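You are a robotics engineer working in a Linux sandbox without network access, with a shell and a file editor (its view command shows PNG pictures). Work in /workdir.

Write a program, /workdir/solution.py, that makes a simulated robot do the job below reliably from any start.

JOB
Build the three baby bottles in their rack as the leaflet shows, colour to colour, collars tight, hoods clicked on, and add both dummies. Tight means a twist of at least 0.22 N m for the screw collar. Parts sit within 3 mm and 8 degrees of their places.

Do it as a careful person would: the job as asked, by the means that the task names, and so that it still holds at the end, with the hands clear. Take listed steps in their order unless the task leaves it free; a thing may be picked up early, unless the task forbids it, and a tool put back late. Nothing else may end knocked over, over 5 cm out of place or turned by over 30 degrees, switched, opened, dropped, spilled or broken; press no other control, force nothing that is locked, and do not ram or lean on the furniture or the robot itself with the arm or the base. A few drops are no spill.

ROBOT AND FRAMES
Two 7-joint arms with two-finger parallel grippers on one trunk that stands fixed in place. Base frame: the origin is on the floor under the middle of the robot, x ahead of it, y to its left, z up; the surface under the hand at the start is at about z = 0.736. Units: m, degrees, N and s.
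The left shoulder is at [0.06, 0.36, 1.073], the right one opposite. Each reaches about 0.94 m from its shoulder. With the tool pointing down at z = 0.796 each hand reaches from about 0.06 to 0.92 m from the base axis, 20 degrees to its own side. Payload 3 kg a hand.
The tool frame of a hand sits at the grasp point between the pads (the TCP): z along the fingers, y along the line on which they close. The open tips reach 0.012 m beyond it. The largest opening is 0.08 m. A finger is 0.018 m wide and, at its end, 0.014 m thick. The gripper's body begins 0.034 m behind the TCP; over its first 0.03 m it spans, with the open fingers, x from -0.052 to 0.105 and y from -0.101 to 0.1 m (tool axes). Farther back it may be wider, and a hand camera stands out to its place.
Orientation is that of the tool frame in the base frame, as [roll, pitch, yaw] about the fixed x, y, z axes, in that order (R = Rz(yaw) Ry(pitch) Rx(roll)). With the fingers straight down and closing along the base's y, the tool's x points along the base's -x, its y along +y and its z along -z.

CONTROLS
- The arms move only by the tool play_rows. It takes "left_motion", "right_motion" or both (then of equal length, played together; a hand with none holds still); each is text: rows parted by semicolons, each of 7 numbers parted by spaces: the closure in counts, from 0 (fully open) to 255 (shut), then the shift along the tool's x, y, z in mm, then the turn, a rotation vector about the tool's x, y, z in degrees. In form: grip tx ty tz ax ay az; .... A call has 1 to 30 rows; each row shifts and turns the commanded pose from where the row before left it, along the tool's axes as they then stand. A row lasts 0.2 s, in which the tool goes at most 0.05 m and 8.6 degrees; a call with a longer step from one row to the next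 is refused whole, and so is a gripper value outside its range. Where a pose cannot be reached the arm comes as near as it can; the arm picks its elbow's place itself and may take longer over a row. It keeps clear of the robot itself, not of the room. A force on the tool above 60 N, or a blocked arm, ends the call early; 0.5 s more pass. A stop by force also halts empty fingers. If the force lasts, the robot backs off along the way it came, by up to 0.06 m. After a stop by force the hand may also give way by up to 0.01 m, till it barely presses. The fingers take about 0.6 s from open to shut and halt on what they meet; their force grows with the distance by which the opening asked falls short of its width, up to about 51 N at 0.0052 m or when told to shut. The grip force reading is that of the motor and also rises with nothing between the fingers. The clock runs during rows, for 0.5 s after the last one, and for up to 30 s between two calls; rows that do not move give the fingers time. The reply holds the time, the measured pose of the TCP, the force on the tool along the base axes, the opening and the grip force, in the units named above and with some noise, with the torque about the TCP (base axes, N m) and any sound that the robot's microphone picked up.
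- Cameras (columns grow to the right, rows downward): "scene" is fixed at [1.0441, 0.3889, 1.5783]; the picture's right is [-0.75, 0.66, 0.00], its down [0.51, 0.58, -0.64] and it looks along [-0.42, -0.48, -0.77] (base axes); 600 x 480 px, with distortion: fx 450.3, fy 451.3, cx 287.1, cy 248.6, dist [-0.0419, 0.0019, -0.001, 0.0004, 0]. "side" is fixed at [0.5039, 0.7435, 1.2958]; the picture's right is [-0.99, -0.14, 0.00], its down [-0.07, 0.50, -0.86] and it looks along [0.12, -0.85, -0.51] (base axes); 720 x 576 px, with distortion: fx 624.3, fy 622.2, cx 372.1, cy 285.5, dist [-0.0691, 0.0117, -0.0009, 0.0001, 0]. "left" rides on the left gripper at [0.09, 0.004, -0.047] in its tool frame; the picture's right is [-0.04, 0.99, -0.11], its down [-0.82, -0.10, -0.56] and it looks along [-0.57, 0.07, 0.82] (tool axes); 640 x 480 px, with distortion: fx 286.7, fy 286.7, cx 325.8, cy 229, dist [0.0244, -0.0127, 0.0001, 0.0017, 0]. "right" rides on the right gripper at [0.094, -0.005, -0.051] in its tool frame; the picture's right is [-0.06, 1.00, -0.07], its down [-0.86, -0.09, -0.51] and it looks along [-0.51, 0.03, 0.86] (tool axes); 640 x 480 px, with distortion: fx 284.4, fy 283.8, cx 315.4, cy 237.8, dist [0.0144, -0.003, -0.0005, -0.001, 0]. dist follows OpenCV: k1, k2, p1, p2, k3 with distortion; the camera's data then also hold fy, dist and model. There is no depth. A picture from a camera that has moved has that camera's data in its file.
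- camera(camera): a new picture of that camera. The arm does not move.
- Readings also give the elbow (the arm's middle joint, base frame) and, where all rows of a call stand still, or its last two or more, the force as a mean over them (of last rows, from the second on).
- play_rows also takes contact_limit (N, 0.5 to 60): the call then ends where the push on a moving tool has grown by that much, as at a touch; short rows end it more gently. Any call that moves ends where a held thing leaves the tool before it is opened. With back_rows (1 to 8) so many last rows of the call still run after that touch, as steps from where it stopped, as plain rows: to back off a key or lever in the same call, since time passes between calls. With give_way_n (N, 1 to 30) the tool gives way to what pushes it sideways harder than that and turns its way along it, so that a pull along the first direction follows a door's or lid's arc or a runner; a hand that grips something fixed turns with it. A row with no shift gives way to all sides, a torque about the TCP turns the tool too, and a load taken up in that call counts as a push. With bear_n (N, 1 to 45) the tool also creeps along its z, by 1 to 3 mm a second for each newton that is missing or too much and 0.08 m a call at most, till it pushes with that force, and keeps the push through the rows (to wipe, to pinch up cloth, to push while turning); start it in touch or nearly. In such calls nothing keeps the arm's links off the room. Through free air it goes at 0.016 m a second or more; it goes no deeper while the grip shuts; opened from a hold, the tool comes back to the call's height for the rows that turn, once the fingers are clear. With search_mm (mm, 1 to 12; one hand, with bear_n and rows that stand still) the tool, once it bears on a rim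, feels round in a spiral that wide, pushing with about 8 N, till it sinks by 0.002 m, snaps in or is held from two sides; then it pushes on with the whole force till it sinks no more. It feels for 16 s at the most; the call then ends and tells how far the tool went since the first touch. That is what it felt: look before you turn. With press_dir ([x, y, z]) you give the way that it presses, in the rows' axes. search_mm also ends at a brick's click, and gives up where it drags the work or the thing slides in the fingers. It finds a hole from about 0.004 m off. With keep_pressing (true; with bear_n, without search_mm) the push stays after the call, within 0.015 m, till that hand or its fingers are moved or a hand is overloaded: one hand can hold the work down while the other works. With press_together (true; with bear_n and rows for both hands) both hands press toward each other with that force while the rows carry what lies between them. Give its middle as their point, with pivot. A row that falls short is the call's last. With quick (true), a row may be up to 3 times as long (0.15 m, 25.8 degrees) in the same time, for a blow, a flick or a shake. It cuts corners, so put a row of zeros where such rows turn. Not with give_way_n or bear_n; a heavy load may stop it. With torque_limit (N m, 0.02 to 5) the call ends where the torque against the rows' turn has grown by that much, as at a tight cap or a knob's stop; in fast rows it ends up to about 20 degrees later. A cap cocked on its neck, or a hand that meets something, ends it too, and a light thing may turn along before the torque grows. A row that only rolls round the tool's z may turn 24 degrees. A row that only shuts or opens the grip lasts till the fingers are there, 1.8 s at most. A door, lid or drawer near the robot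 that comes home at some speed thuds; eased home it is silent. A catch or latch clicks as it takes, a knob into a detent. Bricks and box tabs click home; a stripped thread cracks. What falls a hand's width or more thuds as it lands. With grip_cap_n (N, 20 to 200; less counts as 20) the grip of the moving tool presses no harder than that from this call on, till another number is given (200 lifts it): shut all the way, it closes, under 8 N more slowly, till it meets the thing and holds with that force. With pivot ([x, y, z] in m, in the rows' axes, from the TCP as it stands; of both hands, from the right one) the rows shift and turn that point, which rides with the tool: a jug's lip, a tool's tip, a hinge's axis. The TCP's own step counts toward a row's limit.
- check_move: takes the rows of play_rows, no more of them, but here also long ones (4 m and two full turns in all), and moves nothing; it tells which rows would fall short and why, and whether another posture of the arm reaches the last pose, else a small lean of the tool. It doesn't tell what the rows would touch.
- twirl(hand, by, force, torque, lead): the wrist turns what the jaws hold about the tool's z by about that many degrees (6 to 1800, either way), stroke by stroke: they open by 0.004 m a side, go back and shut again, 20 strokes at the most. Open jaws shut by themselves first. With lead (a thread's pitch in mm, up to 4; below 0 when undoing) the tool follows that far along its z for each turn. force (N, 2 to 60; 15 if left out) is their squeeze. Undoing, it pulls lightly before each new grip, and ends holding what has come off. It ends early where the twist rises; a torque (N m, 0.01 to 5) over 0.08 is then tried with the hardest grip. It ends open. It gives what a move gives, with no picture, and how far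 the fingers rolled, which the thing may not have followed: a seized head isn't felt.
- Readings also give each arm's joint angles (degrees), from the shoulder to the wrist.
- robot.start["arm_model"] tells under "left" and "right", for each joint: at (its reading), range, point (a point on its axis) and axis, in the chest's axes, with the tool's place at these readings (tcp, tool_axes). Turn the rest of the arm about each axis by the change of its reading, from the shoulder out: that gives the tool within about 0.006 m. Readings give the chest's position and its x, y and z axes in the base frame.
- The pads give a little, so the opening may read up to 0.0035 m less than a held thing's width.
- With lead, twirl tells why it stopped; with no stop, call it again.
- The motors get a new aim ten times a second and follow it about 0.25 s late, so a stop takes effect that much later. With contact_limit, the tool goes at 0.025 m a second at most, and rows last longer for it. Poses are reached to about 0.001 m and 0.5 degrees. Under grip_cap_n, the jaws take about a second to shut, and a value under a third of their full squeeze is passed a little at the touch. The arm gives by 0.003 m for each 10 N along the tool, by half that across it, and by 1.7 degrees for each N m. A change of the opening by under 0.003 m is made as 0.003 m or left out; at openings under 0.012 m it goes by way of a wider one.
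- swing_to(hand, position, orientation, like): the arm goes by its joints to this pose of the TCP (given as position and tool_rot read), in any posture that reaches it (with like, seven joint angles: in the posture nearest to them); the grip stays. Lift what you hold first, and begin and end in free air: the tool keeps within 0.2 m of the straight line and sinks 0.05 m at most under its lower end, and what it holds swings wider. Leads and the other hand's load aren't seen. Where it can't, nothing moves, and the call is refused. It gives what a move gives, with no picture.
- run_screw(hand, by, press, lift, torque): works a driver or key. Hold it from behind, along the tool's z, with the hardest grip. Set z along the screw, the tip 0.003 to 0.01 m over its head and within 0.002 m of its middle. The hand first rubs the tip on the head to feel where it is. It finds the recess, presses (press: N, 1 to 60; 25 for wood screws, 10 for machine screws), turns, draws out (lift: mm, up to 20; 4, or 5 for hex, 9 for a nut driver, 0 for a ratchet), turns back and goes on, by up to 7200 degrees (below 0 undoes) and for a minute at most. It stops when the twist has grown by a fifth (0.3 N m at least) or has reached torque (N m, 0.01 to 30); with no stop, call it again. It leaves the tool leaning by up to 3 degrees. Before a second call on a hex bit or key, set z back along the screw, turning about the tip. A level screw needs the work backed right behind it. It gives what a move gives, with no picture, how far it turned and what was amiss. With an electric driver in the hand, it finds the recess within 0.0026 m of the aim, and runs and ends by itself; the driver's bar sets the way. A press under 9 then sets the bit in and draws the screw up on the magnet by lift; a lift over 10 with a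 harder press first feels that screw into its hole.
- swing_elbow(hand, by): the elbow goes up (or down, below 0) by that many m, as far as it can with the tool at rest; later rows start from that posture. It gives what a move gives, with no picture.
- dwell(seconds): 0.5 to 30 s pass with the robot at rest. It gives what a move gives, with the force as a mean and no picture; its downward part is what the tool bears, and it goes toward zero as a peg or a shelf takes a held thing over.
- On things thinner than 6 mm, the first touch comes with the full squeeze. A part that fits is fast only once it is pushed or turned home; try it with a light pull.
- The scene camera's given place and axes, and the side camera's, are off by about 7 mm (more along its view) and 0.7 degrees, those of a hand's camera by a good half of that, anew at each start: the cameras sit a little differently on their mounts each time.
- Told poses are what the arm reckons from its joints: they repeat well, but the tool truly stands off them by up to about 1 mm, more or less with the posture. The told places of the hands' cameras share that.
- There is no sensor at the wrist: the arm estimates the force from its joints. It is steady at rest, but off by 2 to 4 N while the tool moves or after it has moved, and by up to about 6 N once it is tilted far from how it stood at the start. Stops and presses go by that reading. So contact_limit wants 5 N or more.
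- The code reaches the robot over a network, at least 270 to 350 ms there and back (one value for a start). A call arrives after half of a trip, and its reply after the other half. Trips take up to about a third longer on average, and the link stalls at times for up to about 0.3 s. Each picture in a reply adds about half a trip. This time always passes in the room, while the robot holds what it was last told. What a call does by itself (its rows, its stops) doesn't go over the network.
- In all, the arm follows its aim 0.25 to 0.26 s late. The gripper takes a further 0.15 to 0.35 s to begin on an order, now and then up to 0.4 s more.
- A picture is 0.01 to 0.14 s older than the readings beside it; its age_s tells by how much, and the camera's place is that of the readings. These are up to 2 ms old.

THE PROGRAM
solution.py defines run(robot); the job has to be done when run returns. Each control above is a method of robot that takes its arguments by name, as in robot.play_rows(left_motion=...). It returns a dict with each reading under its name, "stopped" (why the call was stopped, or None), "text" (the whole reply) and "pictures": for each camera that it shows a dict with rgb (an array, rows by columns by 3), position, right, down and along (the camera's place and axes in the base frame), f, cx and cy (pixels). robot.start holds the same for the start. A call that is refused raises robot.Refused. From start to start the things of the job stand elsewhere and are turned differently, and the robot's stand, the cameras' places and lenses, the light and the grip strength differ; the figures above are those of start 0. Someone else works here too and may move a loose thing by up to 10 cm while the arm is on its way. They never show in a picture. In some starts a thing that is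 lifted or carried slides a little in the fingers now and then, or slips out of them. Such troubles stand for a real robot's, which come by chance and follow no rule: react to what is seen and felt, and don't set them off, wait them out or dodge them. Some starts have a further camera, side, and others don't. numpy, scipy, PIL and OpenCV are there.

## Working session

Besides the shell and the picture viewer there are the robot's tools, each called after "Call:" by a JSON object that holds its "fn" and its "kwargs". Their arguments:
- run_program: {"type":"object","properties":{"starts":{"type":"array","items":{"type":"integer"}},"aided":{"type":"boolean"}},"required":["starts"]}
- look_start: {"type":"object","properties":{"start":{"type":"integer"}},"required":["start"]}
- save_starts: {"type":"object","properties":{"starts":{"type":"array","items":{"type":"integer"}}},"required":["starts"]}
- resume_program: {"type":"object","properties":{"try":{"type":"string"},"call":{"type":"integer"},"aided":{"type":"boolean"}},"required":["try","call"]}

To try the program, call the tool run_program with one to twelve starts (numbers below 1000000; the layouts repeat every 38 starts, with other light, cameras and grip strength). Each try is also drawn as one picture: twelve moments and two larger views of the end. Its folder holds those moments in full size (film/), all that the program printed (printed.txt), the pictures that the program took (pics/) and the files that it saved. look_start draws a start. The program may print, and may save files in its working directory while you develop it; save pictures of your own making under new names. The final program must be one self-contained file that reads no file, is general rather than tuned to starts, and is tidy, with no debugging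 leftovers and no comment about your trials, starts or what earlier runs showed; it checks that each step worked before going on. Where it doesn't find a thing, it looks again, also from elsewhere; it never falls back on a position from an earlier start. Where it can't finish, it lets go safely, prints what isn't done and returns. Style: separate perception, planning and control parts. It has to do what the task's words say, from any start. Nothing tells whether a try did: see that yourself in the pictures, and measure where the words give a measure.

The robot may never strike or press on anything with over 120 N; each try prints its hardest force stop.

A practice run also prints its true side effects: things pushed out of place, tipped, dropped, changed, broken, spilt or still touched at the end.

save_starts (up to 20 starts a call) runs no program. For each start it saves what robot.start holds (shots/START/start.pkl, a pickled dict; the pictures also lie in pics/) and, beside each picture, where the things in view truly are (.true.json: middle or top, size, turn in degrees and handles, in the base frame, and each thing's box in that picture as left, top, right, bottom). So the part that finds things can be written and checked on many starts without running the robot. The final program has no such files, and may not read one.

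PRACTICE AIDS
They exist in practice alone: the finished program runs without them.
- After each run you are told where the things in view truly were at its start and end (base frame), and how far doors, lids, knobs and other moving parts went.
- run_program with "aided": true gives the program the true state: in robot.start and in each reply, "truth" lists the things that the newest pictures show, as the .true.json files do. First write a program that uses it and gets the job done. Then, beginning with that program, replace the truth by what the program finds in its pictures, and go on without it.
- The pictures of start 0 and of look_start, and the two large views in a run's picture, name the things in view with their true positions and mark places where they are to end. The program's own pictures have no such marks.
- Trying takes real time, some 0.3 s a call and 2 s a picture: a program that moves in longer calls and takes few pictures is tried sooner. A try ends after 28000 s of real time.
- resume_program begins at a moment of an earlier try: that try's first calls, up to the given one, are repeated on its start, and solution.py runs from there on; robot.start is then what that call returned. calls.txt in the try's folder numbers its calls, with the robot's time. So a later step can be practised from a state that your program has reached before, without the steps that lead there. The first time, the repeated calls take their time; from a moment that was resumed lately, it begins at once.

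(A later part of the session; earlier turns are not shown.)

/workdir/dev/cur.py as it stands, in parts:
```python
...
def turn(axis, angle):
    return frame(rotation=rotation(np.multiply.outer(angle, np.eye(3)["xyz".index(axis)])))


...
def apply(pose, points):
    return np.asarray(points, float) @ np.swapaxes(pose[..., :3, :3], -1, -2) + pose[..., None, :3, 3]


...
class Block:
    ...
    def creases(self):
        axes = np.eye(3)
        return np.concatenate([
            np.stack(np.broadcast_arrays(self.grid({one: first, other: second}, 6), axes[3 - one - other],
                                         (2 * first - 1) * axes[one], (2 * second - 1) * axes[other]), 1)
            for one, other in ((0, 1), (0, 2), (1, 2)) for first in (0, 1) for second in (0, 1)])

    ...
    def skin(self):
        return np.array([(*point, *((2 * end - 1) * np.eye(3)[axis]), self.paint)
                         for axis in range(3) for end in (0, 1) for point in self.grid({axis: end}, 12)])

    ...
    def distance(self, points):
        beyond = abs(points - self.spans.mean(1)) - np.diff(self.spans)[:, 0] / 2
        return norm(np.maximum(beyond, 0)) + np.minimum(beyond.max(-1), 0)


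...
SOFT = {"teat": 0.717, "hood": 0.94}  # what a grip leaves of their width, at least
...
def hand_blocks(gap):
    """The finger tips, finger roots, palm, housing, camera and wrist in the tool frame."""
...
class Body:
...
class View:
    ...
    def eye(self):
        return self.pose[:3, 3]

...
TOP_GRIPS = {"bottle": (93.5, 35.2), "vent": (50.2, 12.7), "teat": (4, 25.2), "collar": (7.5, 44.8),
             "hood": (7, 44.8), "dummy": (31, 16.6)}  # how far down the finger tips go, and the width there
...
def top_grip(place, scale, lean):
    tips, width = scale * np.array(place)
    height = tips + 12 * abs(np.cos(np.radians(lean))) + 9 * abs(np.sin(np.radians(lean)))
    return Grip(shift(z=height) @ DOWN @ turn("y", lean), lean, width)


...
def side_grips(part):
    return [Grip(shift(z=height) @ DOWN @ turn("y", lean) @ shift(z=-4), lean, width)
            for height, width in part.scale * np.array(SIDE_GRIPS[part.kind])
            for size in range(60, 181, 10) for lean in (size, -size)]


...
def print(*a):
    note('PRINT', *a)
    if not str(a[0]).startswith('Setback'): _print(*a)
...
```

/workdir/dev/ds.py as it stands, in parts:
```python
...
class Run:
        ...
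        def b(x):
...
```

```bash
cd /workdir; cat src/p3_hand.py; cat dev/x_drop.py; cat dev/ds.py; cat dev/ev.sh
```

```text
# ----------------------------------------------------------------------------------------------
# Control
# ----------------------------------------------------------------------------------------------

class Hand:
    def __init__(self, robot, side):
        self.robot, self.side, self.sign = robot, side, 1 if side == "left" else -1
        self.arm = Arm(robot.start, side)
        self.camera = Camera(self.picture(), self.arm.tool)
        self.load, self.width = None, 0  # the held part in the tool frame, and its width between the fingers
        self.closure, self.parked, self.fell_short, self.heard = 0, False, False, ""
        self.read(robot.start)

    def read(self, reply):
        def reading(name):
            return np.array(reply[f"{self.side}_{name}"], float)

        attitude = Rotation.from_euler("xyz", reading("tool_rot"), degrees=True).as_matrix()
        self.pose, self.joints = frame(1000 * reading("position"), attitude), reading("joint angles")
        self.gap, self.force, self.torque = 1000 * reading("finger_gap"), reading("force"), reading("ft_torque")
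        self.heard += "".join(row for row in reply["text"].splitlines() if row.startswith("heard"))

    def call(self, control, **arguments):
        """Calls one of the robot's controls; tells whether it ran without a stop."""
        try:
            reply = control(**arguments)
        except self.robot.Refused as refusal:
            raise Setback(f"the robot refused a move: {refusal}") from refusal
        self.read(reply)
        self.fell_short = "out of reach" in reply["text"]
        return not (reply["stopped"] or self.fell_short)

    def picture(self):
        return self.robot.camera(camera=self.side)["pictures"][self.side]

    def look(self):
        return View(self.camera, self.picture(), self.gap)

    def play(self, steps, **options):
        rows = [" ".join([str(self.closure), *(f"{value:.3f}" for value in step)]) for step in steps]
        return all(self.call(self.robot.play_rows, **{f"{self.side}_motion": "; ".join(rows[first:first + 30])}, **options)
                   for first in range(0, len(rows), 30))

    def follow(self, waypoints, stride=48, **options):
        """Goes through the waypoints, more slowly where the way leads down."""
        poses = [self.pose]
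        for waypoint in waypoints:
            steep = unit(waypoint[:3, 3] - poses[-1][:3, 3])[2] < -0.7
            poses.extend(line(poses[-1], waypoint, min(stride, 20) if steep else stride, 8.4))
        return self.play(step_between(np.array(poses[:-1]), np.array(poses[1:])), **options)

    def off(self, pose):
        """How far the tool is from the pose; a degree counts as 1.5 mm."""
        return norm(step_between(self.pose, pose) * [1, 1, 1, 1.5, 1.5, 1.5])

    def check_load(self):
        if self.load:
            self.play(np.zeros((3, 6)))
            if self.gap < 3:
                self.load = None
                raise Setback("the part slipped out of the fingers")

    def reach(self, pose, within=0.9):
        """Goes straight to a pose nearby and corrects what is left over."""
        for _ in range(3):
            if self.off(pose) > within and not self.follow([pose], stride=10):
                self.check_load()
                raise Setback("the hand was stopped")
        if self.off(pose) > within + 2.5:
            raise Setback("the arm falls short")

    def feel_down(self, pose):
        """Goes gently down to the pose, or until it meets something; tells how far above the pose it ends."""
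        for limit in (7, 11):
            if self.follow([pose], stride=3, contact_limit=limit) or self.off(pose) < 3.5:
                break
            self.check_load()
            self.follow([shift(z=self.pose[2, 3] - pose[2, 3] + 2) @ pose])
        return self.pose[2, 3] - pose[2, 3]

    def raise_elbow(self):
        before = self.joints  # dev
        self.call(self.robot.swing_elbow, hand=self.side, by=0.3)
        note(" ELBOW", before, self.joints)  # dev

    def untangle(self):
        """Swings into the planned posture for the present pose; this takes free air all round."""
        self.call(self.robot.swing_to, hand=self.side, position=(self.pose[:3, 3] / 1000).tolist(),
                  orientation=Rotation.from_matrix(self.pose[:3, :3]).as_euler("xyz", degrees=True).tolist(),
                  like=self.arm.solve(self.pose[None])[0][0].tolist())

    def rise(self, height):
        if not self.follow([self.arm.drawn_in(shift(z=height) @ self.pose, least=-9)], stride=15):
            self.check_load()

    def set_opening(self, gap):
        self.closure = int(np.clip(round(255 * (1 - gap / 80)), 0, 255))

    def open(self, gap):
        self.set_opening(gap)
        self.load = None
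        self.play(np.zeros((1, 6)))

    def close(self, force):
        self.closure = 255
        if not self.play(np.zeros((1, 6)), grip_cap_n=force):
            self.play(np.zeros((3, 6)))

    def bear(self, force, steps):
        """Plays the steps while pressing straight down with that force."""
        return self.play(steps, bear_n=force, press_dir=(-self.pose[2, :3]).round(3).tolist())


class Wrench:
    """Turns a collar by its narrow top. Pressed onto the rack, the bottle holds against the twist."""
    SIDE_PUSH = 12

    def __init__(self, hand, poses, collar, height):
        self.hand, self.home, self.sweep, self.collar, self.height = hand, poses[0], 10 * (len(poses) - 1), collar, height
        self.opening, self.pace = hand.gap, 20 if tilt_of(poses[0]) > 179 else 8

    def turning(self, angle, pace):
        count = int(np.ceil(abs(angle) / pace))
        return np.tile(step_between(self.home, spun(self.home, self.collar.centre, -angle / count)), (count, 1))

    def shifting(self, offset):
        return np.append(np.asarray(offset) @ self.hand.pose[:3, :3], np.zeros(3))

    def take_hold(self):
        for _ in range(3):
            self.hand.reach(shift(z=self.height) @ self.home, within=0.8)
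            self.hand.close(200)
            excess = self.hand.gap + 2 - COLLAR_TOP[1] * self.collar.scale
            if abs(excess) < 3:
                return
            note(" REGRIP", excess)  # dev
            self.hand.open(self.opening)
            self.home = shift(z=1.7 * np.sign(excess)) @ self.home
        raise Setback("the fingers missed the collar")

    def let_go(self, angle):
        self.hand.open(self.opening)
        self.hand.play([self.shifting([0, 0, 14]), *self.turning(-angle, self.pace)])

    def run_down(self, angle):
        for _ in range(int(np.ceil(angle / self.sweep))):
            self.take_hold()
            z = self.hand.pose[2, 3]  # dev
            self.hand.bear(18, [*np.zeros((4, 6)), *self.turning(self.sweep, self.pace)])
            note(" run", self.sweep, self.height, z - self.home[2, 3], self.hand.pose[2, 3] - self.home[2, 3], self.hand.gap / self.collar.scale, stack_truth(self.collar, self.hand))  # dev
            self.height = max(0, self.height - THREAD_PITCH * self.sweep / 360)
            self.let_go(self.sweep)

    def twist(self, sideways, harder):
        """Turns on in small steps under a hard press, and tells the mean twist that this takes."""
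        hand, twists, offset = self.hand, [], np.zeros(3)
        self.take_hold()
        start, rest, idle = hand.pose[:3, 3], hand.force, [hand.torque[2]]
        hand.bear(45, np.zeros((5, 6)))
        idle.append(hand.torque[2])
        for _ in range(11):
            push = self.SIDE_PUSH - 3 * max(0, (hand.pose[:3, 3] - start) @ sideways - 3.5)
            lack = 0.3 * (hand.force - rest + push * sideways) * [1, 1, 0]
            if harder:
                hand.play(self.turning(4, 2) + self.shifting(lack + [0, 0, 0.3 * (hand.force[2] - 52)]) / 2)
            else:
                hand.bear(45, self.turning(4, 2) + self.shifting(lack) / 2)
            offset += lack
            twists.append(hand.torque[2])
        force, away = hand.force - rest, hand.pose[:3, 3] - start  # dev
        hand.bear(45, self.turning(4, 1) - self.shifting(offset) / 4)
        hand.bear(15, np.zeros((4, 6)))
        hand.open(self.opening)
        idle.append(hand.torque[2])
        hand.play([self.shifting([0, 0, 14])])
        idle.append(hand.torque[2])
        hand.play(self.turning(-48, self.pace))
        note(" twist", np.mean(twists[2:]) - np.mean(idle), np.int32(100 * np.array(twists)).tolist(), np.int32(100 * np.array(idle)).tolist(), -force @ sideways, force[2], away @ sideways, away[2], stack_truth(self.collar, hand))  # dev
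        return np.mean(twists[2:]) - np.mean(idle)

# ---- dev only: practice drops ----
_KINDS = ("bottle", "vent", "teat", "collar", "hood", "dummy")
_insert, _play = Job.insert, Hand.play
def _insert2(job, plan, step):
    if 'rng' not in _S:
        _S['rng'] = rng = np.random.default_rng(int(job.scene.rack.centre[0]))
        _S['victims'] = [job.scene.steps[3 * i + rng.integers(3 if i < 5 else 2)] for i, k in enumerate(_KINDS)]
    if step in _S['victims']:
        _S['victims'].remove(step); _S['drop'] = _S['rng'].uniform(0.2, 0.98)
    return _insert(job, plan, step)
def _play2(hand, steps, **options):
    if not (_S.get('drop') and hand.load and len(steps) > 2): return _play(hand, steps, **options)
    k = int(_S.pop('drop') * len(steps)); steps = list(steps[:k + 4]) + [np.zeros(6)] * 4
    wide = int(255 * (1 - (hand.width + 16 + 12 * (hand.load.kind == 'teat')) / 80))
    rows = [" ".join([str(255 if i < k else wide), *(f"{v:.3f}" for v in s)]) for i, s in enumerate(steps)]
    if len(rows) > 30: hand.call(hand.robot.play_rows, **{f"{hand.side}_motion": "; ".join(rows[:-30][:30])})
    hand.call(hand.robot.play_rows, **{f"{hand.side}_motion": "; ".join(rows[-30:])})
    note('DROP', hand.load.name, hand.pose[:3, 3], k)
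    _play(hand, [np.append(np.array([0, 0, 30]) @ hand.pose[:3, :3], np.zeros(3))]); hand.close(22)
    return False
Job.insert, Hand.play = _insert2, _play2
import sys,pickle,glob,time
import numpy as np
np.set_printoptions(precision=2,suppress=True,linewidth=220)
src=''.join(open(f).read() for f in sorted(glob.glob('/workdir/src/p*.py'))); open('/workdir/dev/cur.py','w').write(src+open('/workdir/dev/devtail.py').read())
from cur import *
import cur
del print
def load(d):
    st,L,Q=pickle.load(open(d+'/log.pkl','rb'))
    cams={s:Camera(st['pictures'][s],Arm(st,s).tool) for s in('left','right')}; V=[]; T={}
    for side,tag,pic,tr in [(s,'start',st['pictures'][s],st['truth']) for s in cams]+L:
        v=View(cams[side],pic,80); v.tag=tag; v.side=side; v.pic=pic; V.append(v)
        for t in tr: T[(t['name'],tuple(np.round(np.array(t['centre'])*1000)))]=t
    out=[]
    for t in T.values():
        t=dict(t,kind=t['name'].split()[1],c=1000*np.array(t['centre']))
        if all(norm(t['c']-o['c'])>5 for o in out): out.append(t)
    return st,cams,V,out
DIRS=sorted(glob.glob('/workdir/runs/01[56]_start*'))
def draw(v,bodies,z=1,col=(255,0,0),crop=None):
    im=cv2.resize(np.uint8(v.pic['rgb'] if hasattr(v,'pic') else v.image),None,fx=z,fy=z,interpolation=cv2.INTER_CUBIC)
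    for b in bodies:
        X=apply(b.placing,b.shape.outline(b.local(v.eye))[0]); X=X[v.shows(X,[o for o in bodies if o is not b])]
        for p in v.project(X): cv2.circle(im,tuple(((p+.5)*z*16-8).astype(int)),8,col,-1,cv2.LINE_AA,4)
    if crop is not None:
        c=(v.project(crop[0][None])[0]+.5)*z; im=cv2.getRectSubPix(im,(crop[1],crop[2]),(float(c[0]),float(c[1])))
    return im
def sheet(ims,cols,out='/workdir/pics/m.png'):
    ims=list(ims)
    while len(ims)%cols: ims.append(ims[0]*0)
    cv2.imwrite(out,np.vstack([np.hstack(ims[i:i+cols]) for i in range(0,len(ims),cols)])[...,::-1])
def loadcal(d):
    st,cams,V,T=load(d); p,k,C=pickle.load(open(d+'/cal.pkl','rb'))
    for s,c in cams.items(): c.mount,c.gains,c.chromas=C[s]; c.chromas[:TABLE]=CHROMAS[:TABLE]
    for v in V: v.develop()
    return 500*(st['left_position'][1]+st['right_position'][1]),cams,V,T,Body('rack',p,k)

class Run:
    """Perception calls of a recorded try: .calls = [(name, t, blob, truth)], .args(i) rebuilds scene and views."""
    def __init__(s,d):
        s.d=d=d if '/' in d else glob.glob('/workdir/runs/'+d)[0]
        s.st,s.rec=pickle.load(open(d+'/rec.pkl','rb')); s.calls,C=pickle.load(open(d+'/sights.pkl','rb')); s.cams={}; s.V={}
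        for k,v in C.items(): s.cams[k]=c=Camera.__new__(Camera); vars(c).update(v); c.chromas[:TABLE]=CHROMAS[:TABLE]
        s.files=sorted([f for f in glob.glob(d+'/pics/*.png') if '/000_' not in f],key=lambda f:int(f.split('/')[-1].split('_')[0])); s.shots=[r for n,k,r in s.rec if n=='camera']
    def view(s,key):
        if key not in s.V:
            i,side,gap=key; pic=dict(s.shots[i]['pictures'][side],rgb=cv2.imread(s.files[i])[...,::-1].copy())
            if len(s.V)>30: s.V.clear()
            v=s.V[key]=View(s.cams[side],pic,gap); v.pic=pic; v.key=key; v.file=s.files[i]
        return s.V[key]
    def args(s,i):
        memo={}
        def b(x):
            if isinstance(x,dict) and '@' in x:
                if x['@']=='View': return s.view(x['key'])
                if id(x) not in memo:
                    c=getattr(cur,x['@']); memo[id(x)]=o=c.__new__(c); vars(o).update({k:b(v) for k,v in x.items() if k!='@'})
                return memo[id(x)]
            if isinstance(x,dict): return {k:b(v) for k,v in x.items()}
            if isinstance(x,(list,tuple)): return type(x)(b(y) for y in x)
            return x
        return b(pickle.loads(s.calls[i][2]))
    def find(s,name,t): return min((i for i,c in enumerate(s.calls) if c[0]==name),key=lambda i:abs(s.calls[i][1]-t-.5))
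    def redo(s,i):
        a,k=s.args(i); return getattr(Scene,s.calls[i][0])(*a,**k)
def plan_view(sc,z=.6):
    im=np.full((int(900*z),int(1700*z),3),255,np.uint8); f=lambda p:(int((sc.middle+850-p[1])*z),int((1150-p[0])*z))
    for p in sc.free_spots: cv2.circle(im,f(p),1,(200,255,200),-1)
    for p in sc.walls: cv2.circle(im,f(p),2,(0,0,0),-1)
    for b in sc.bodies():
        for p in b.points: cv2.circle(im,f(p),0,(150,150,150) if b.colour==ANY else (0,0,255),-1)
    for b in sc.loose: cv2.putText(im,b.name,f(b.centre),0,.4,(255,0,0))
    return im
#!/bin/bash
# ev.sh RUN [t0 t1]: events of a try, or all notes in a time span
if [ -n "$2" ]; then awk -v a=$2 -v b=$3 '$1>=a && $1<=b' /workdir/runs/$1/notes.txt | grep -v -E "ELBOW|out of reach.*row 1$" | cut -c1-150
else echo "== $1"; grep -E "PRINT|RELAY|DRAG|DROP|DETOUR|NO HOME|REGRIP|stopped|REFUSED| found " /workdir/runs/$1/notes.txt | awk '!(/ found / && (t=="" || $1==t) && / 0.00 /) {print} / found / && t=="" {t=$1}' | sed -E 's/PRINT Setback with (the )?/! /; s/ at the / /; s/ ring//; s/stopped in row/stop/; s/; the commanded.*//' | cut -c1-120; fi
```

```bash
cd /workdir; for d in runs/01[789]_* runs/02[0-3]_*; do n=$(grep -c "" $d/calls.txt); echo "$d calls=$n $(grep -h -E 'slipped|left the tool' $d/notes.txt 2>/dev/null | cut -c1-100 | tr '\n' '|' | cut -c1-330)"; done; cat dev/devtail.py | head -70
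```

```text
runs/017_start0 calls=362  182    >> stopped in row 1 (left hand): the held thing left the tool; the commanded pose is now the|
runs/017_start22 calls=336 
runs/017_start25 calls=423 
runs/017_start32 calls=355 
runs/018_start25 calls=108  141    >> stopped in row 1 (left hand): the held thing left the tool; the commanded pose is now the| 163    >> stopped in row 1 (left hand): the held thing left the tool; the commanded pose is now the| 186    >> stopped in row 1 (left hand): the held thing left the tool; the commanded pose is now the|
runs/018_start32 calls=111 
runs/019_start0 calls=736 
runs/019_start20 calls=653 
runs/019_start25 calls=711 
runs/019_start35 calls=582  131    >> stopped in row 10 (right hand): the held thing left the tool; the commanded pose is now t| 133 PRINT Setback with the bottle at the blue ring: the part slipped out of the fingers.|
runs/020_start25 calls=502 
runs/021_start20 calls=384 
runs/022_start25 calls=507 
runs/023_start0 calls=732  913    >> stopped in row 15 (left hand): the held thing left the tool; the commanded pose is now th| 914 PRINT Setback with the hood at the green ring: the part slipped out of the fingers.|
runs/023_start10 calls=616 1203    >> stopped in row 14 (right hand): the held thing left the tool; the commanded pose is now t|1205 PRINT Setback with dummy 2: the part slipped out of the fingers.|
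runs/023_start2 calls=584 
runs/023_start20 calls=620 
runs/023_start25 calls=510 
runs/023_start30 calls=542 
runs/023_start35 calls=694  268    >> stopped in row 4 (left hand): the held thing left the tool; the commanded pose is now the| 270 PRINT Setback with the vent at the green ring: the part slipped out of the fingers.|
runs/023_start4 calls=675  896    >> stopped in row 8 (left hand): the held thing left the tool; the commanded pose is now the| 897 PRINT Setback with the hood at the blue ring: the part slipped out of the fingers.|


# ---- dev only ----
import pickle as _pk, time as _time, traceback as _tb
_S = dict(t=0, truth=[], rec=[], quiet=False)
def _f(x):
    if isinstance(x, (float, np.floating)) or (isinstance(x, np.ndarray) and x.ndim == 0): return ('%.2f' if abs(x) < 10 else '%.1f') % x
    if isinstance(x, np.ndarray): return '[' + ' '.join('%.1f' % v for v in x.ravel()) + ']'
    return str(x)
_LINES = []
def note(*a):
    _LINES.append('%4d ' % _S['t'] + ' '.join(_f(x) for x in a))
    if _S.get('echo'): _print(_LINES[-1])
_print = print
def print(*a):
    note('PRINT', *a)
    if not str(a[0]).startswith('Setback'): _print(*a)
def true_off(body, axes):
    T = [t for t in _S['truth'] if body.kind == t['name'].split()[1] and norm(1000 * np.array(t['centre']) - body.centre) < 30]
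    return 'true%s t%d' % (_f((1000 * np.array(T[0]['centre']) - body.centre) @ axes[:3, :3]), T[0]['tilt']) if T else ''
def stack_truth(seat, hand):
    if not _S['truth']: return ''
    T = {t['name'].split()[1]: t for t in _S['truth'] if norm(1000 * np.array(t['centre'][:2]) - seat.centre[:2]) < 15}
    if 'collar' in T and 'bottle' in T: return 'b %d rel %d dz %d' % (T['bottle']['yaw'], (T['bottle']['yaw'] - T['collar']['yaw']) % 360, 1000 * (T['collar']['centre'][2] - T['bottle']['centre'][2]) + .5)
    return 'b %d' % T['bottle']['yaw'] if 'bottle' in T else ''
class _Rec:
    def __init__(s, robot): s.robot = robot; s.start = robot.start; s.Refused = robot.Refused
    def __getattr__(s, name):
        def call(**k):
            try: r = getattr(s.robot, name)(**k)
            except s.robot.Refused as e:
                note('REFUSED', name, e); _S['rec'].append((name, k, None)); raise
            _S['rec'].append((name, k, {**r, 'pictures': {c: {a: b for a, b in p.items() if a != 'rgb'} for c, p in (r.get('pictures') or {}).items()}}))
            _S['t'] = r.get('time_s', _S['t']); _S['truth'] = r.get('truth') or _S['truth']
            if name != 'camera':
                ex = [l for l in r['text'].split('\n') if not l.startswith(('left_', 'right_', 'time_s', 'chest', 'left joints', 'right joints', 'stops so far', 'stopped in'))]
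                if ex or (r['stopped'] and 'contact_limit' not in k): note('   >>', str(r['stopped'])[:100], ' | '.join(ex)[:200])
            return r
        return call
_S['sights'] = []; _S['cams'] = {}
_look = Hand.look
def _tagged(hand):
    v = _look(hand); v.key = (sum(c[0] == 'camera' for c in _S['rec']) - 1, hand.side, v.gap); _S['cams'][hand.side] = hand.camera; return v
Hand.look = _tagged
def _logged(name):
    f = getattr(Scene, name)
    def g(*a, **k):
        top = not _S.get('depth'); _S['depth'] = _S.get('depth', 0) + 1
        try:
            if top and _S['rec']: _S['sights'].append((name, _S['t'], _pk.dumps(_plain((a, k))), _S['truth']))
            return f(*a, **k)
        finally: _S['depth'] -= 1
    setattr(Scene, name, g)
def _plain(x, memo=None):
    memo = {} if memo is None else memo
    if isinstance(x, View): return {'@': 'View', 'key': x.key}
    if isinstance(x, (Scene, Body, Step)):
        if id(x) not in memo:
            memo[id(x)] = d = {'@': type(x).__name__}; d.update({k: _plain(v, memo) for k, v in vars(x).items()})
        return memo[id(x)]
    if isinstance(x, (list, tuple)): return type(x)(_plain(y, memo) for y in x)
    if isinstance(x, dict): return {k: _plain(v, memo) for k, v in x.items()}
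    return np.float32(x) if isinstance(x, np.ndarray) and x.size > 100 else x
for _n in ('find_rack', 'take_stock', 'update', 'track_rack', 'track', 'held', 'aim', 'sighting'): _logged(_n)
_run = run
def run(robot):
    t0, c0 = _time.time(), _time.process_time()
    try: _run(_Rec(robot))
    except Exception: print(_tb.format_exc()[-900:])
    _print('setbacks', sum('PRINT Setback' in l for l in _LINES), 'twists', *[l.split()[2] for l in _LINES if l[6:11] == 'twist'])
```

```bash
cd /workdir/dev; export OMP_NUM_THREADS=1 OPENBLAS_NUM_THREADS=1; cat > h1.py <<'E'
from ds import *
SP=np.arange(0,360,10)
for kind in TOP_GRIPS:
    part=Body(kind,np.eye(4))
    for g1 in side_grips(part):
        if abs(g1.lean) not in (60,80,90,110,120,130,150,180): continue
        pts=np.vstack([p for gap in (g1.width*SOFT.get(kind,1)-1,g1.width+10) for b in hand_blocks(gap) for p in (b.skin[:,:3],b.creases[:,0])])
        row=[]
        for l2 in (0,-15,15,-28,28,-44):
            g2=top_grip(TOP_GRIPS[kind],1,l2)
            rel=np.linalg.inv(g1.pose)@turn('z',SP)@g2.pose
            loc=apply(np.linalg.inv(rel),pts)
            r=np.array([b.distance(loc).min(1) for gap in (g2.width*SOFT.get(kind,1)-1,g2.width+10) for b in hand_blocks(gap)]).min(0)
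            row.append('%3d:%5.1f@%3d'%(l2,r.max(),SP[r.argmax()]))
        print(kind,'w%d'%g1.width,'%4d'%g1.lean,*row)
E
python3 h1.py | awk '{print}' | head -140
```

```text
bottle w50   60   0:-17.3@  0 -15:-12.7@  0  15:-12.1@200 -28:-11.3@320  28:-11.3@140 -44:-10.0@  0
bottle w50  -60   0:  3.1@180 -15:  6.4@180  15:  4.7@  0 -28:  6.9@180  28:  6.9@  0 -44:  4.8@180
bottle w50   80   0: -8.6@170 -15:-10.0@  0  15: -6.6@180 -28: -3.2@  0  28: -1.0@180 -44:  9.7@  0
bottle w50  -80   0: 25.1@180 -15: 25.1@180  15: 25.1@  0 -28: 22.7@180  28: 22.7@  0 -44: 20.9@180
bottle w50   90   0: -7.6@210 -15: -2.3@ 40  15: -3.6@140 -28: 10.5@  0  28:  6.0@180 -44: 23.5@  0
bottle w50  -90   0: 32.9@  0 -15: 33.3@180  15: 33.3@  0 -28: 31.5@180  28: 31.5@  0 -44: 30.6@180
bottle w50  110   0: 18.3@  0 -15: 32.7@ 20  15: 17.0@230 -28: 32.4@ 10  28: 32.4@180 -44: 32.9@  0
bottle w50 -110   0: 32.3@210 -15: 34.3@210  15: 34.3@ 30 -28: 34.6@210  28: 34.6@330 -44: 33.9@140
bottle w50  120   0: 32.1@ 40 -15: 33.4@ 30  15: 32.5@140 -28: 34.6@ 30  28: 34.6@210 -44: 33.3@ 30
bottle w50 -120   0: 35.2@ 90 -15: 36.9@120  15: 36.9@ 60 -28: 38.4@120  28: 38.4@300 -44: 38.1@120
bottle w50  130   0: 33.8@ 50 -15: 36.5@ 60  15: 36.5@120 -28: 37.9@ 60  28: 37.9@120 -44: 38.5@300
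bottle w50 -130   0: 39.7@ 90 -15: 41.2@ 90  15: 41.2@ 90 -28: 42.8@ 90  28: 42.8@270 -44: 38.5@120
bottle w50  150   0: 39.6@ 90 -15: 41.1@ 90  15: 41.1@ 90 -28: 42.7@ 90  28: 42.7@270 -44: 39.5@ 60
bottle w50 -150   0: 39.6@ 90 -15: 41.1@ 90  15: 41.1@ 90 -28: 42.7@270  28: 42.7@ 90 -44: 39.5@120
bottle w50  180   0: 40.3@ 90 -15: 41.7@ 90  15: 41.7@ 90 -28: 43.3@ 90  28: 43.3@ 90 -44: 38.8@ 60
bottle w50 -180   0: 40.3@ 90 -15: 41.7@ 90  15: 41.7@ 90 -28: 43.3@ 90  28: 43.3@ 90 -44: 38.8@ 60
vent w33   60   0:-19.7@  0 -15:-18.4@320  15:-18.4@140 -28:-10.0@  0  28:-11.1@150 -44:-10.0@  0
vent w33  -60   0:-10.7@180 -15: -8.0@200  15: -8.2@320 -28: -4.6@180  28: -7.1@ 40 -44: -5.6@180
vent w33   80   0:-10.0@  0 -15:-10.0@ 40  15: -6.9@220 -28: -2.4@ 60  28: -6.3@110 -44: -2.5@  0
vent w33  -80   0: -4.9@180 -15: -3.4@180  15: -3.4@  0 -28: -0.5@120  28: -0.5@ 60 -44: -2.5@180
vent w33   90   0: -7.6@210 -15: -3.0@ 50  15: -3.0@130 -28: -0.2@ 60  28: -5.5@110 -44:  2.8@ 70
vent w33  -90   0: -2.8@ 60 -15:  0.7@110  15:  0.7@290 -28:  2.4@250  28:  2.4@ 70 -44:  2.8@110
vent w33  110   0: -1.9@310 -15: -0.2@ 50  15: -0.2@130 -28:  1.6@ 60  28:  1.6@120 -44:  4.6@290
vent w33 -110   0:  7.4@ 90 -15:  4.6@ 90  15:  4.6@270 -28:  5.1@ 90  28:  5.1@270 -44:  5.5@100
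vent w33  120   0: -0.7@ 50 -15:  0.5@ 60  15:  0.5@120 -28:  2.3@290  28:  2.3@110 -44:  4.9@ 70
vent w33 -120   0:  7.4@ 90 -15:  4.9@270  15:  4.9@ 90 -28:  4.9@ 90  28:  4.9@270 -44:  5.9@100
vent w33  130   0:  1.0@120 -15:  1.5@ 60  15:  1.5@120 -28:  3.1@290  28:  3.1@250 -44:  4.9@290
vent w33 -130   0:  7.4@ 90 -15:  5.1@270  15:  5.1@ 90 -28:  5.4@ 90  28:  5.4@270 -44:  5.7@100
vent w33  150   0:  7.4@ 90 -15:  4.7@ 90  15:  4.7@270 -28:  5.7@280  28:  5.7@100 -44:  5.7@290
vent w33 -150   0:  7.4@ 90 -15:  4.7@270  15:  4.7@ 90 -28:  5.7@100  28:  5.7@280 -44:  5.7@110
vent w33  180   0:  7.4@ 90 -15:  4.7@ 90  15:  4.7@270 -28:  5.4@ 90  28:  5.4@270 -44:  3.8@120
vent w33 -180   0:  7.4@ 90 -15:  4.7@270  15:  4.7@ 90 -28:  5.4@270  28:  5.4@ 90 -44:  3.8@120
vent w9   60   0:-18.4@280 -15:-12.0@  0  15:-12.0@180 -28:-10.4@  0  28:-10.4@180 -44:-10.0@  0
vent w9  -60   0:  1.3@180 -15:  5.3@180  15:  2.6@  0 -28:  7.6@180  28:  7.6@  0 -44:  7.2@180
vent w9   80   0: -9.9@ 10 -15:-10.0@  0  15: -8.0@180 -28: -7.2@ 50  28: -5.6@210 -44:  6.2@  0
vent w9  -80   0: 24.1@180 -15: 26.0@180  15: 26.0@  0 -28: 23.5@180  28: 23.5@  0 -44: 21.7@180
vent w9   90   0: -7.6@210 -15: -2.3@ 40  15: -3.6@140 -28:  7.7@  0  28:  2.0@180 -44: 26.4@  0
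vent w9  -90   0: 27.7@  0 -15: 29.2@180  15: 29.2@  0 -28: 29.2@180  28: 29.2@  0 -44: 29.2@180
vent w9  110   0: 16.6@330 -15: 27.1@ 30  15: 15.9@230 -28: 27.3@320  28: 27.3@140 -44: 27.7@  0
vent w9 -110   0: 27.0@ 90 -15: 28.7@  0  15: 28.7@180 -28: 28.1@110  28: 28.1@ 70 -44: 27.7@180
vent w9  120   0: 26.4@320 -15: 26.6@310  15: 26.6@130 -28: 27.0@ 50  28: 27.0@130 -44: 26.8@  0
vent w9 -120   0: 26.6@ 90 -15: 27.6@  0  15: 27.6@180 -28: 27.6@250  28: 27.6@290 -44: 27.0@100
vent w9  130   0: 26.2@310 -15: 26.7@  0  15: 26.8@  0 -28: 26.9@290  28: 26.9@110 -44: 26.8@ 70
vent w9 -130   0: 26.7@ 90 -15: 26.8@  0  15: 26.8@180 -28: 27.3@ 90  28: 27.3@270 -44: 27.1@100
vent w9  150   0: 26.9@ 90 -15: 28.3@  0  15: 28.3@180 -28: 27.9@110  28: 27.9@290 -44: 27.9@ 70
vent w9 -150   0: 26.9@ 90 -15: 28.3@180  15: 28.3@  0 -28: 27.9@290  28: 27.9@110 -44: 27.9@110
vent w9  180   0: 30.2@  0 -15: 30.2@110  15: 30.2@290 -28: 30.3@  0  28: 30.3@  0 -44: 30.3@ 90
vent w9 -180   0: 30.2@  0 -15: 30.2@290  15: 30.2@250 -28: 30.3@  0  28: 30.3@  0 -44: 30.3@ 90
teat w34   60   0:-22.2@280 -15:-17.5@  0  15:-17.5@180 -28: -9.3@ 20  28: -9.5@210 -44:-10.0@  0
teat w34  -60   0:-10.7@180 -15: -9.3@160  15:-10.8@320 -28: -5.7@180  28:-10.0@ 40 -44: -5.7@180
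teat w34   80   0:-10.0@  0 -15: -9.1@ 40  15: -6.9@220 -28: -5.7@  0  28: -6.5@120 -44: -5.5@350
teat w34  -80   0: -6.7@ 40 -15: -5.7@180  15: -5.7@  0 -28: -5.4@110  28: -5.4@ 70 -44: -5.5@190
teat w34   90   0: -7.6@210 -15: -5.7@350  15: -5.9@130 -28: -4.3@ 70  28: -4.3@250 -44: -3.5@ 80
teat w34  -90   0: -5.4@170 -15: -5.0@250  15: -5.0@ 70 -28: -3.2@100  28: -3.2@ 80 -44: -3.5@100
teat w34  110   0: -5.3@ 50 -15: -3.2@ 60  15: -3.2@120 -28: -2.8@290  28: -2.8@110 -44: -0.7@290
teat w34 -110   0:  2.9@ 90 -15:  1.0@100  15:  1.0@280 -28:  1.1@100  28:  1.1@280 -44:  2.3@270
teat w34  120   0: -4.7@240 -15: -1.8@300  15: -1.8@120 -28:  0.7@290  28:  0.7@110 -44:  0.8@290
teat w34 -120   0:  2.9@ 90 -15:  0.3@100  15:  0.3@ 80 -28:  2.5@100  28:  2.5@280 -44:  2.6@100
teat w34  130   0: -3.2@ 60 -15: -1.2@ 70  15: -1.2@110 -28:  0.8@ 70  28:  0.8@250 -44:  2.1@ 80
teat w34 -130   0:  2.9@ 90 -15:  1.4@ 90  15:  1.4@ 90 -28:  2.7@270  28:  2.7@ 90 -44:  2.5@100
teat w34  150   0:  2.9@ 90 -15:  0.7@ 90  15:  0.7@270 -28:  3.0@ 90  28:  3.0@270 -44:  1.6@ 80
teat w34 -150   0:  2.9@ 90 -15:  0.7@270  15:  0.7@ 90 -28:  3.0@270  28:  3.0@ 90 -44:  1.6@100
teat w34  180   0:  2.9@ 90 -15:  0.3@ 90  15:  0.3@ 90 -28:  1.9@ 90  28:  1.9@270 -44: -1.2@ 90
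teat w34 -180   0:  2.9@ 90 -15:  0.3@ 90  15:  0.3@ 90 -28:  1.9@270  28:  1.9@ 90 -44: -1.2@ 90
collar w44   60   0:-21.7@280 -15:-16.3@  0  15:-17.3@180 -28: -8.7@ 20  28:-10.0@210 -44:-10.0@  0
collar w44  -60   0:-10.7@180 -15: -9.3@200  15:-11.6@ 40 -28: -4.9@150  28:-10.3@330 -44: -4.9@150
collar w44   80   0:-10.0@  0 -15:-10.6@ 40  15: -6.9@220 -28: -5.5@  0  28: -6.6@120 -44: -5.5@  0
collar w44  -80   0: -6.9@ 40 -15: -5.1@240  15: -5.1@ 60 -28: -5.5@180  28: -5.5@  0 -44: -5.5@180
collar w44   90   0: -7.6@210 -15: -5.1@ 50  15: -5.1@130 -28: -2.8@290  28: -2.8@110 -44: -3.5@290
collar w44  -90   0: -5.1@ 50 -15: -4.3@120  15: -4.3@ 60 -28: -2.6@110  28: -2.6@290 -44: -3.5@250
collar w44  110   0: -4.9@310 -15: -1.5@ 60  15: -1.5@240 -28:  0.1@ 60  28:  0.1@120 -44:  2.3@300
collar w44 -110   0:  0.5@250 -15:  1.0@ 80  15:  1.0@100 -28:  0.2@270  28:  1.0@100 -44:  2.3@120
collar w44  120   0: -2.5@ 50 -15:  0.8@ 60  15:  0.8@120 -28:  3.7@300  28:  3.7@120 -44:  5.7@300
collar w44 -120   0:  2.0@250 -15:  3.8@250  15:  3.8@ 70 -28:  4.4@250  28:  4.4@ 70 -44:  5.7@240
collar w44  130   0:  1.0@ 60 -15:  3.5@ 60  15:  3.5@120 -28:  6.3@ 60  28:  6.3@120 -44:  8.4@ 70
collar w44 -130   0:  7.6@ 90 -15:  8.3@100  15:  8.3@280 -28:  8.6@250  28:  8.6@ 70 -44:  8.4@110
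collar w44  150   0: 15.5@ 90 -15: 15.5@ 90  15: 15.5@270 -28: 15.5@270  28: 15.5@ 90 -44:  9.0@ 70
collar w44 -150   0: 15.5@ 90 -15: 15.5@270  15: 15.5@ 90 -28: 15.5@ 90  28: 15.5@270 -44:  9.0@250
collar w44  180   0: 18.2@ 90 -15: 16.5@270  15: 16.5@ 90 -28: 15.4@270  28: 15.4@ 90 -44:  4.3@120
collar w44 -180   0: 18.2@ 90 -15: 16.5@ 90  15: 16.5@270 -28: 15.4@ 90  28: 15.4@270 -44:  4.3@120
hood w44   60   0:-21.6@280 -15:-15.4@  0  15:-18.0@210 -28: -8.6@  0  28:-11.5@210 -44: -9.4@  0
hood w44  -60   0: -9.2@180 -15:-10.0@180  15:-12.6@ 40 -28: -6.2@150  28:-12.3@330 -44: -6.4@150
hood w44   80   0:-10.4@  0 -15:-10.3@ 40  15: -6.9@220 -28: -6.3@310  28: -8.2@120 -44: -5.6@ 50
hood w44  -80   0: -6.8@ 40 -15: -6.3@160  15: -6.4@ 30 -28: -6.3@230  28: -6.3@ 50 -44: -5.6@130
hood w44   90   0: -7.6@210 -15: -5.7@ 50  15: -5.7@230 -28: -4.6@ 70  28: -4.6@250 -44: -6.0@310
hood w44  -90   0: -6.0@ 50 -15: -5.7@230  15: -5.7@ 50 -28: -4.6@110  28: -4.6@ 70 -44: -6.0@130
hood w44  110   0: -5.9@310 -15: -4.3@ 60  15: -4.3@240 -28: -2.6@ 60  28: -2.6@120 -44: -0.4@ 70
hood w44 -110   0: -0.3@250 -15:  0.3@250  15:  0.3@ 70 -28: -0.0@100  28:  0.4@100 -44: -0.0@100
hood w44  120   0: -5.9@ 50 -15: -1.3@ 60  15: -1.3@120 -28:  0.1@ 60  28:  0.1@120 -44:  2.7@ 60
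hood w44 -120   0:  1.5@ 90 -15:  1.5@ 90  15:  1.5@ 90 -28:  2.3@250  28:  2.3@ 70 -44:  2.7@120
hood w44  130   0: -1.2@120 -15:  1.4@300  15:  1.4@240 -28:  5.5@290  28:  5.5@110 -44:  5.5@ 70
hood w44 -130   0:  4.1@ 90 -15:  5.5@250  15:  5.5@ 70 -28:  5.6@110  28:  5.6@ 70 -44:  5.5@110
hood w44  150   0: 12.6@ 90 -15: 12.3@ 90  15: 12.3@270 -28: 12.7@ 90  28: 12.7@270 -44:  6.0@290
hood w44 -150   0: 12.6@ 90 -15: 12.3@270  15: 12.3@ 90 -28: 12.7@270  28: 12.7@ 90 -44:  6.0@250
hood w44  180   0: 16.3@ 90 -15: 14.5@ 90  15: 14.5@270 -28: 13.6@270  28: 13.6@ 90 -44:  1.8@120
hood w44 -180   0: 16.3@ 90 -15: 14.5@270  15: 14.5@ 90 -28: 13.6@ 90  28: 13.6@270 -44:  1.8@120
dummy w41   60   0:-19.7@  0 -15:-18.4@ 40  15:-18.4@140 -28:-10.0@  0  28:-11.0@150 -44:-10.0@  0
dummy w41  -60   0:-10.7@180 -15: -8.0@220  15: -8.2@320 -28: -4.8@180  28: -7.1@ 40 -44: -4.4@180
dummy w41   80   0:-10.0@  0 -15:-10.0@  0  15: -6.9@220 -28: -2.3@ 60  28: -6.2@110 -44: -1.3@ 50
dummy w41  -80   0: -4.0@140 -15: -2.3@130  15: -2.3@ 50 -28:  0.7@240  28:  0.7@ 60 -44: -1.3@130
dummy w41   90   0: -7.6@210 -15: -2.5@ 50  15: -2.5@230 -28:  1.4@300  28: -5.4@110 -44:  4.5@ 70
dummy w41  -90   0: -2.7@310 -15:  1.3@120  15:  1.3@ 60 -28:  4.5@250  28:  4.5@ 70 -44:  4.5@250
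dummy w41  110   0: -1.6@230 -15:  0.3@ 50  15:  0.3@130 -28:  3.6@300  28:  3.6@120 -44:  6.7@290
dummy w41 -110   0: 11.0@ 90 -15:  8.5@270  15:  8.5@ 90 -28:  8.0@ 90  28:  8.0@270 -44:  8.1@100
dummy w41  120   0:  0.2@ 50 -15:  3.4@ 60  15:  3.4@120 -28:  3.7@ 60  28:  3.7@120 -44:  7.1@ 70
dummy w41 -120   0: 11.0@ 90 -15:  8.8@270  15:  8.8@ 90 -28:  8.2@ 90  28:  8.2@270 -44:  8.2@100
dummy w41  130   0:  3.3@120 -15:  4.3@ 60  15:  4.3@120 -28:  5.2@290  28:  5.2@250 -44:  7.1@290
dummy w41 -130   0: 11.0@ 90 -15:  8.6@270  15:  8.6@ 90 -28:  8.8@ 90  28:  8.8@270 -44:  8.3@100
dummy w41  150   0: 11.0@ 90 -15:  8.6@ 90  15:  8.6@270 -28:  7.7@280  28:  7.7@100 -44:  8.1@ 70
dummy w41 -150   0: 11.0@ 90 -15:  8.6@270  15:  8.6@ 90 -28:  7.7@100  28:  7.7@280 -44:  8.1@250
dummy w41  180   0: 11.0@ 90 -15:  8.4@ 90  15:  8.4@ 90 -28:  8.0@ 90  28:  8.0@270 -44:  5.8@120
dummy w41 -180   0: 11.0@ 90 -15:  8.4@ 90  15:  8.4@ 90 -28:  8.0@270  28:  8.0@ 90 -44:  5.8@120
dummy w13   60   0:-18.1@  0 -15:-18.4@180  15:-18.4@  0 -28:-12.2@  0  28:-12.2@180 -44: -9.0@310
dummy w13  -60   0: -7.9@180 -15:  6.0@180  15: -5.2@320 -28: 10.1@180  28:  9.2@  0 -44:  8.1@180
dummy w13   80   0:-10.0@  0 -15:-10.0@  0  15: -8.9@220 -28: -4.9@320  28: -8.6@240 -44:  8.6@  0
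dummy w13  -80   0: 11.1@180 -15: 14.9@180  15: 14.9@  0 -28: 15.1@180  28: 15.1@  0 -44: 14.3@180
dummy w13   90   0: -7.6@210 -15: -1.0@ 40  15: -4.2@230 -28:  8.7@  0  28: -1.8@240 -44: 15.1@  0
dummy w13  -90   0: 13.9@  0 -15: 15.0@200  15: 15.0@ 20 -28: 15.0@170  28: 15.0@350 -44: 15.1@180
dummy w13  110   0: 12.8@ 30 -15: 13.8@320  15: 12.5@230 -28: 14.5@ 50  28: 14.5@130 -44: 14.2@  0
dummy w13 -110   0: 13.3@ 90 -15: 15.4@110  15: 15.4@290 -28: 15.9@110  28: 15.9@ 70 -44: 14.6@100
dummy w13  120   0: 12.2@  0 -15: 13.1@310  15: 13.5@  0 -28: 14.7@300  28: 14.7@120 -44: 13.9@ 70
dummy w13 -120   0: 13.3@ 90 -15: 14.7@100  15: 14.7@ 80 -28: 15.6@100  28: 15.6@280 -44: 14.6@100
dummy w13  130   0: 12.0@230 -15: 13.1@ 70  15: 13.1@110 -28: 14.6@290  28: 14.6@110 -44: 14.5@ 70
dummy w13 -130   0: 14.1@ 90 -15: 14.7@270  15: 14.7@ 90 -28: 15.5@270  28: 15.5@ 90 -44: 15.3@100
dummy w13  150   0: 13.2@ 90 -15: 15.4@110  15: 15.4@ 70 -28: 15.9@100  28: 15.9@ 80 -44: 16.1@ 80
dummy w13 -150   0: 13.2@ 90 -15: 15.4@ 70  15: 15.4@110 -28: 15.9@ 80  28: 15.9@100 -44: 16.1@100
dummy w13  180   0: 16.0@ 90 -15: 16.1@ 90  15: 16.1@270 -28: 16.5@ 90  28: 16.5@270 -44: 16.6@ 90
dummy w13 -180   0: 16.0@ 90 -15: 16.1@270  15: 16.1@ 90 -28: 16.5@270  28: 16.5@ 90 -44: 16.6@ 90
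```

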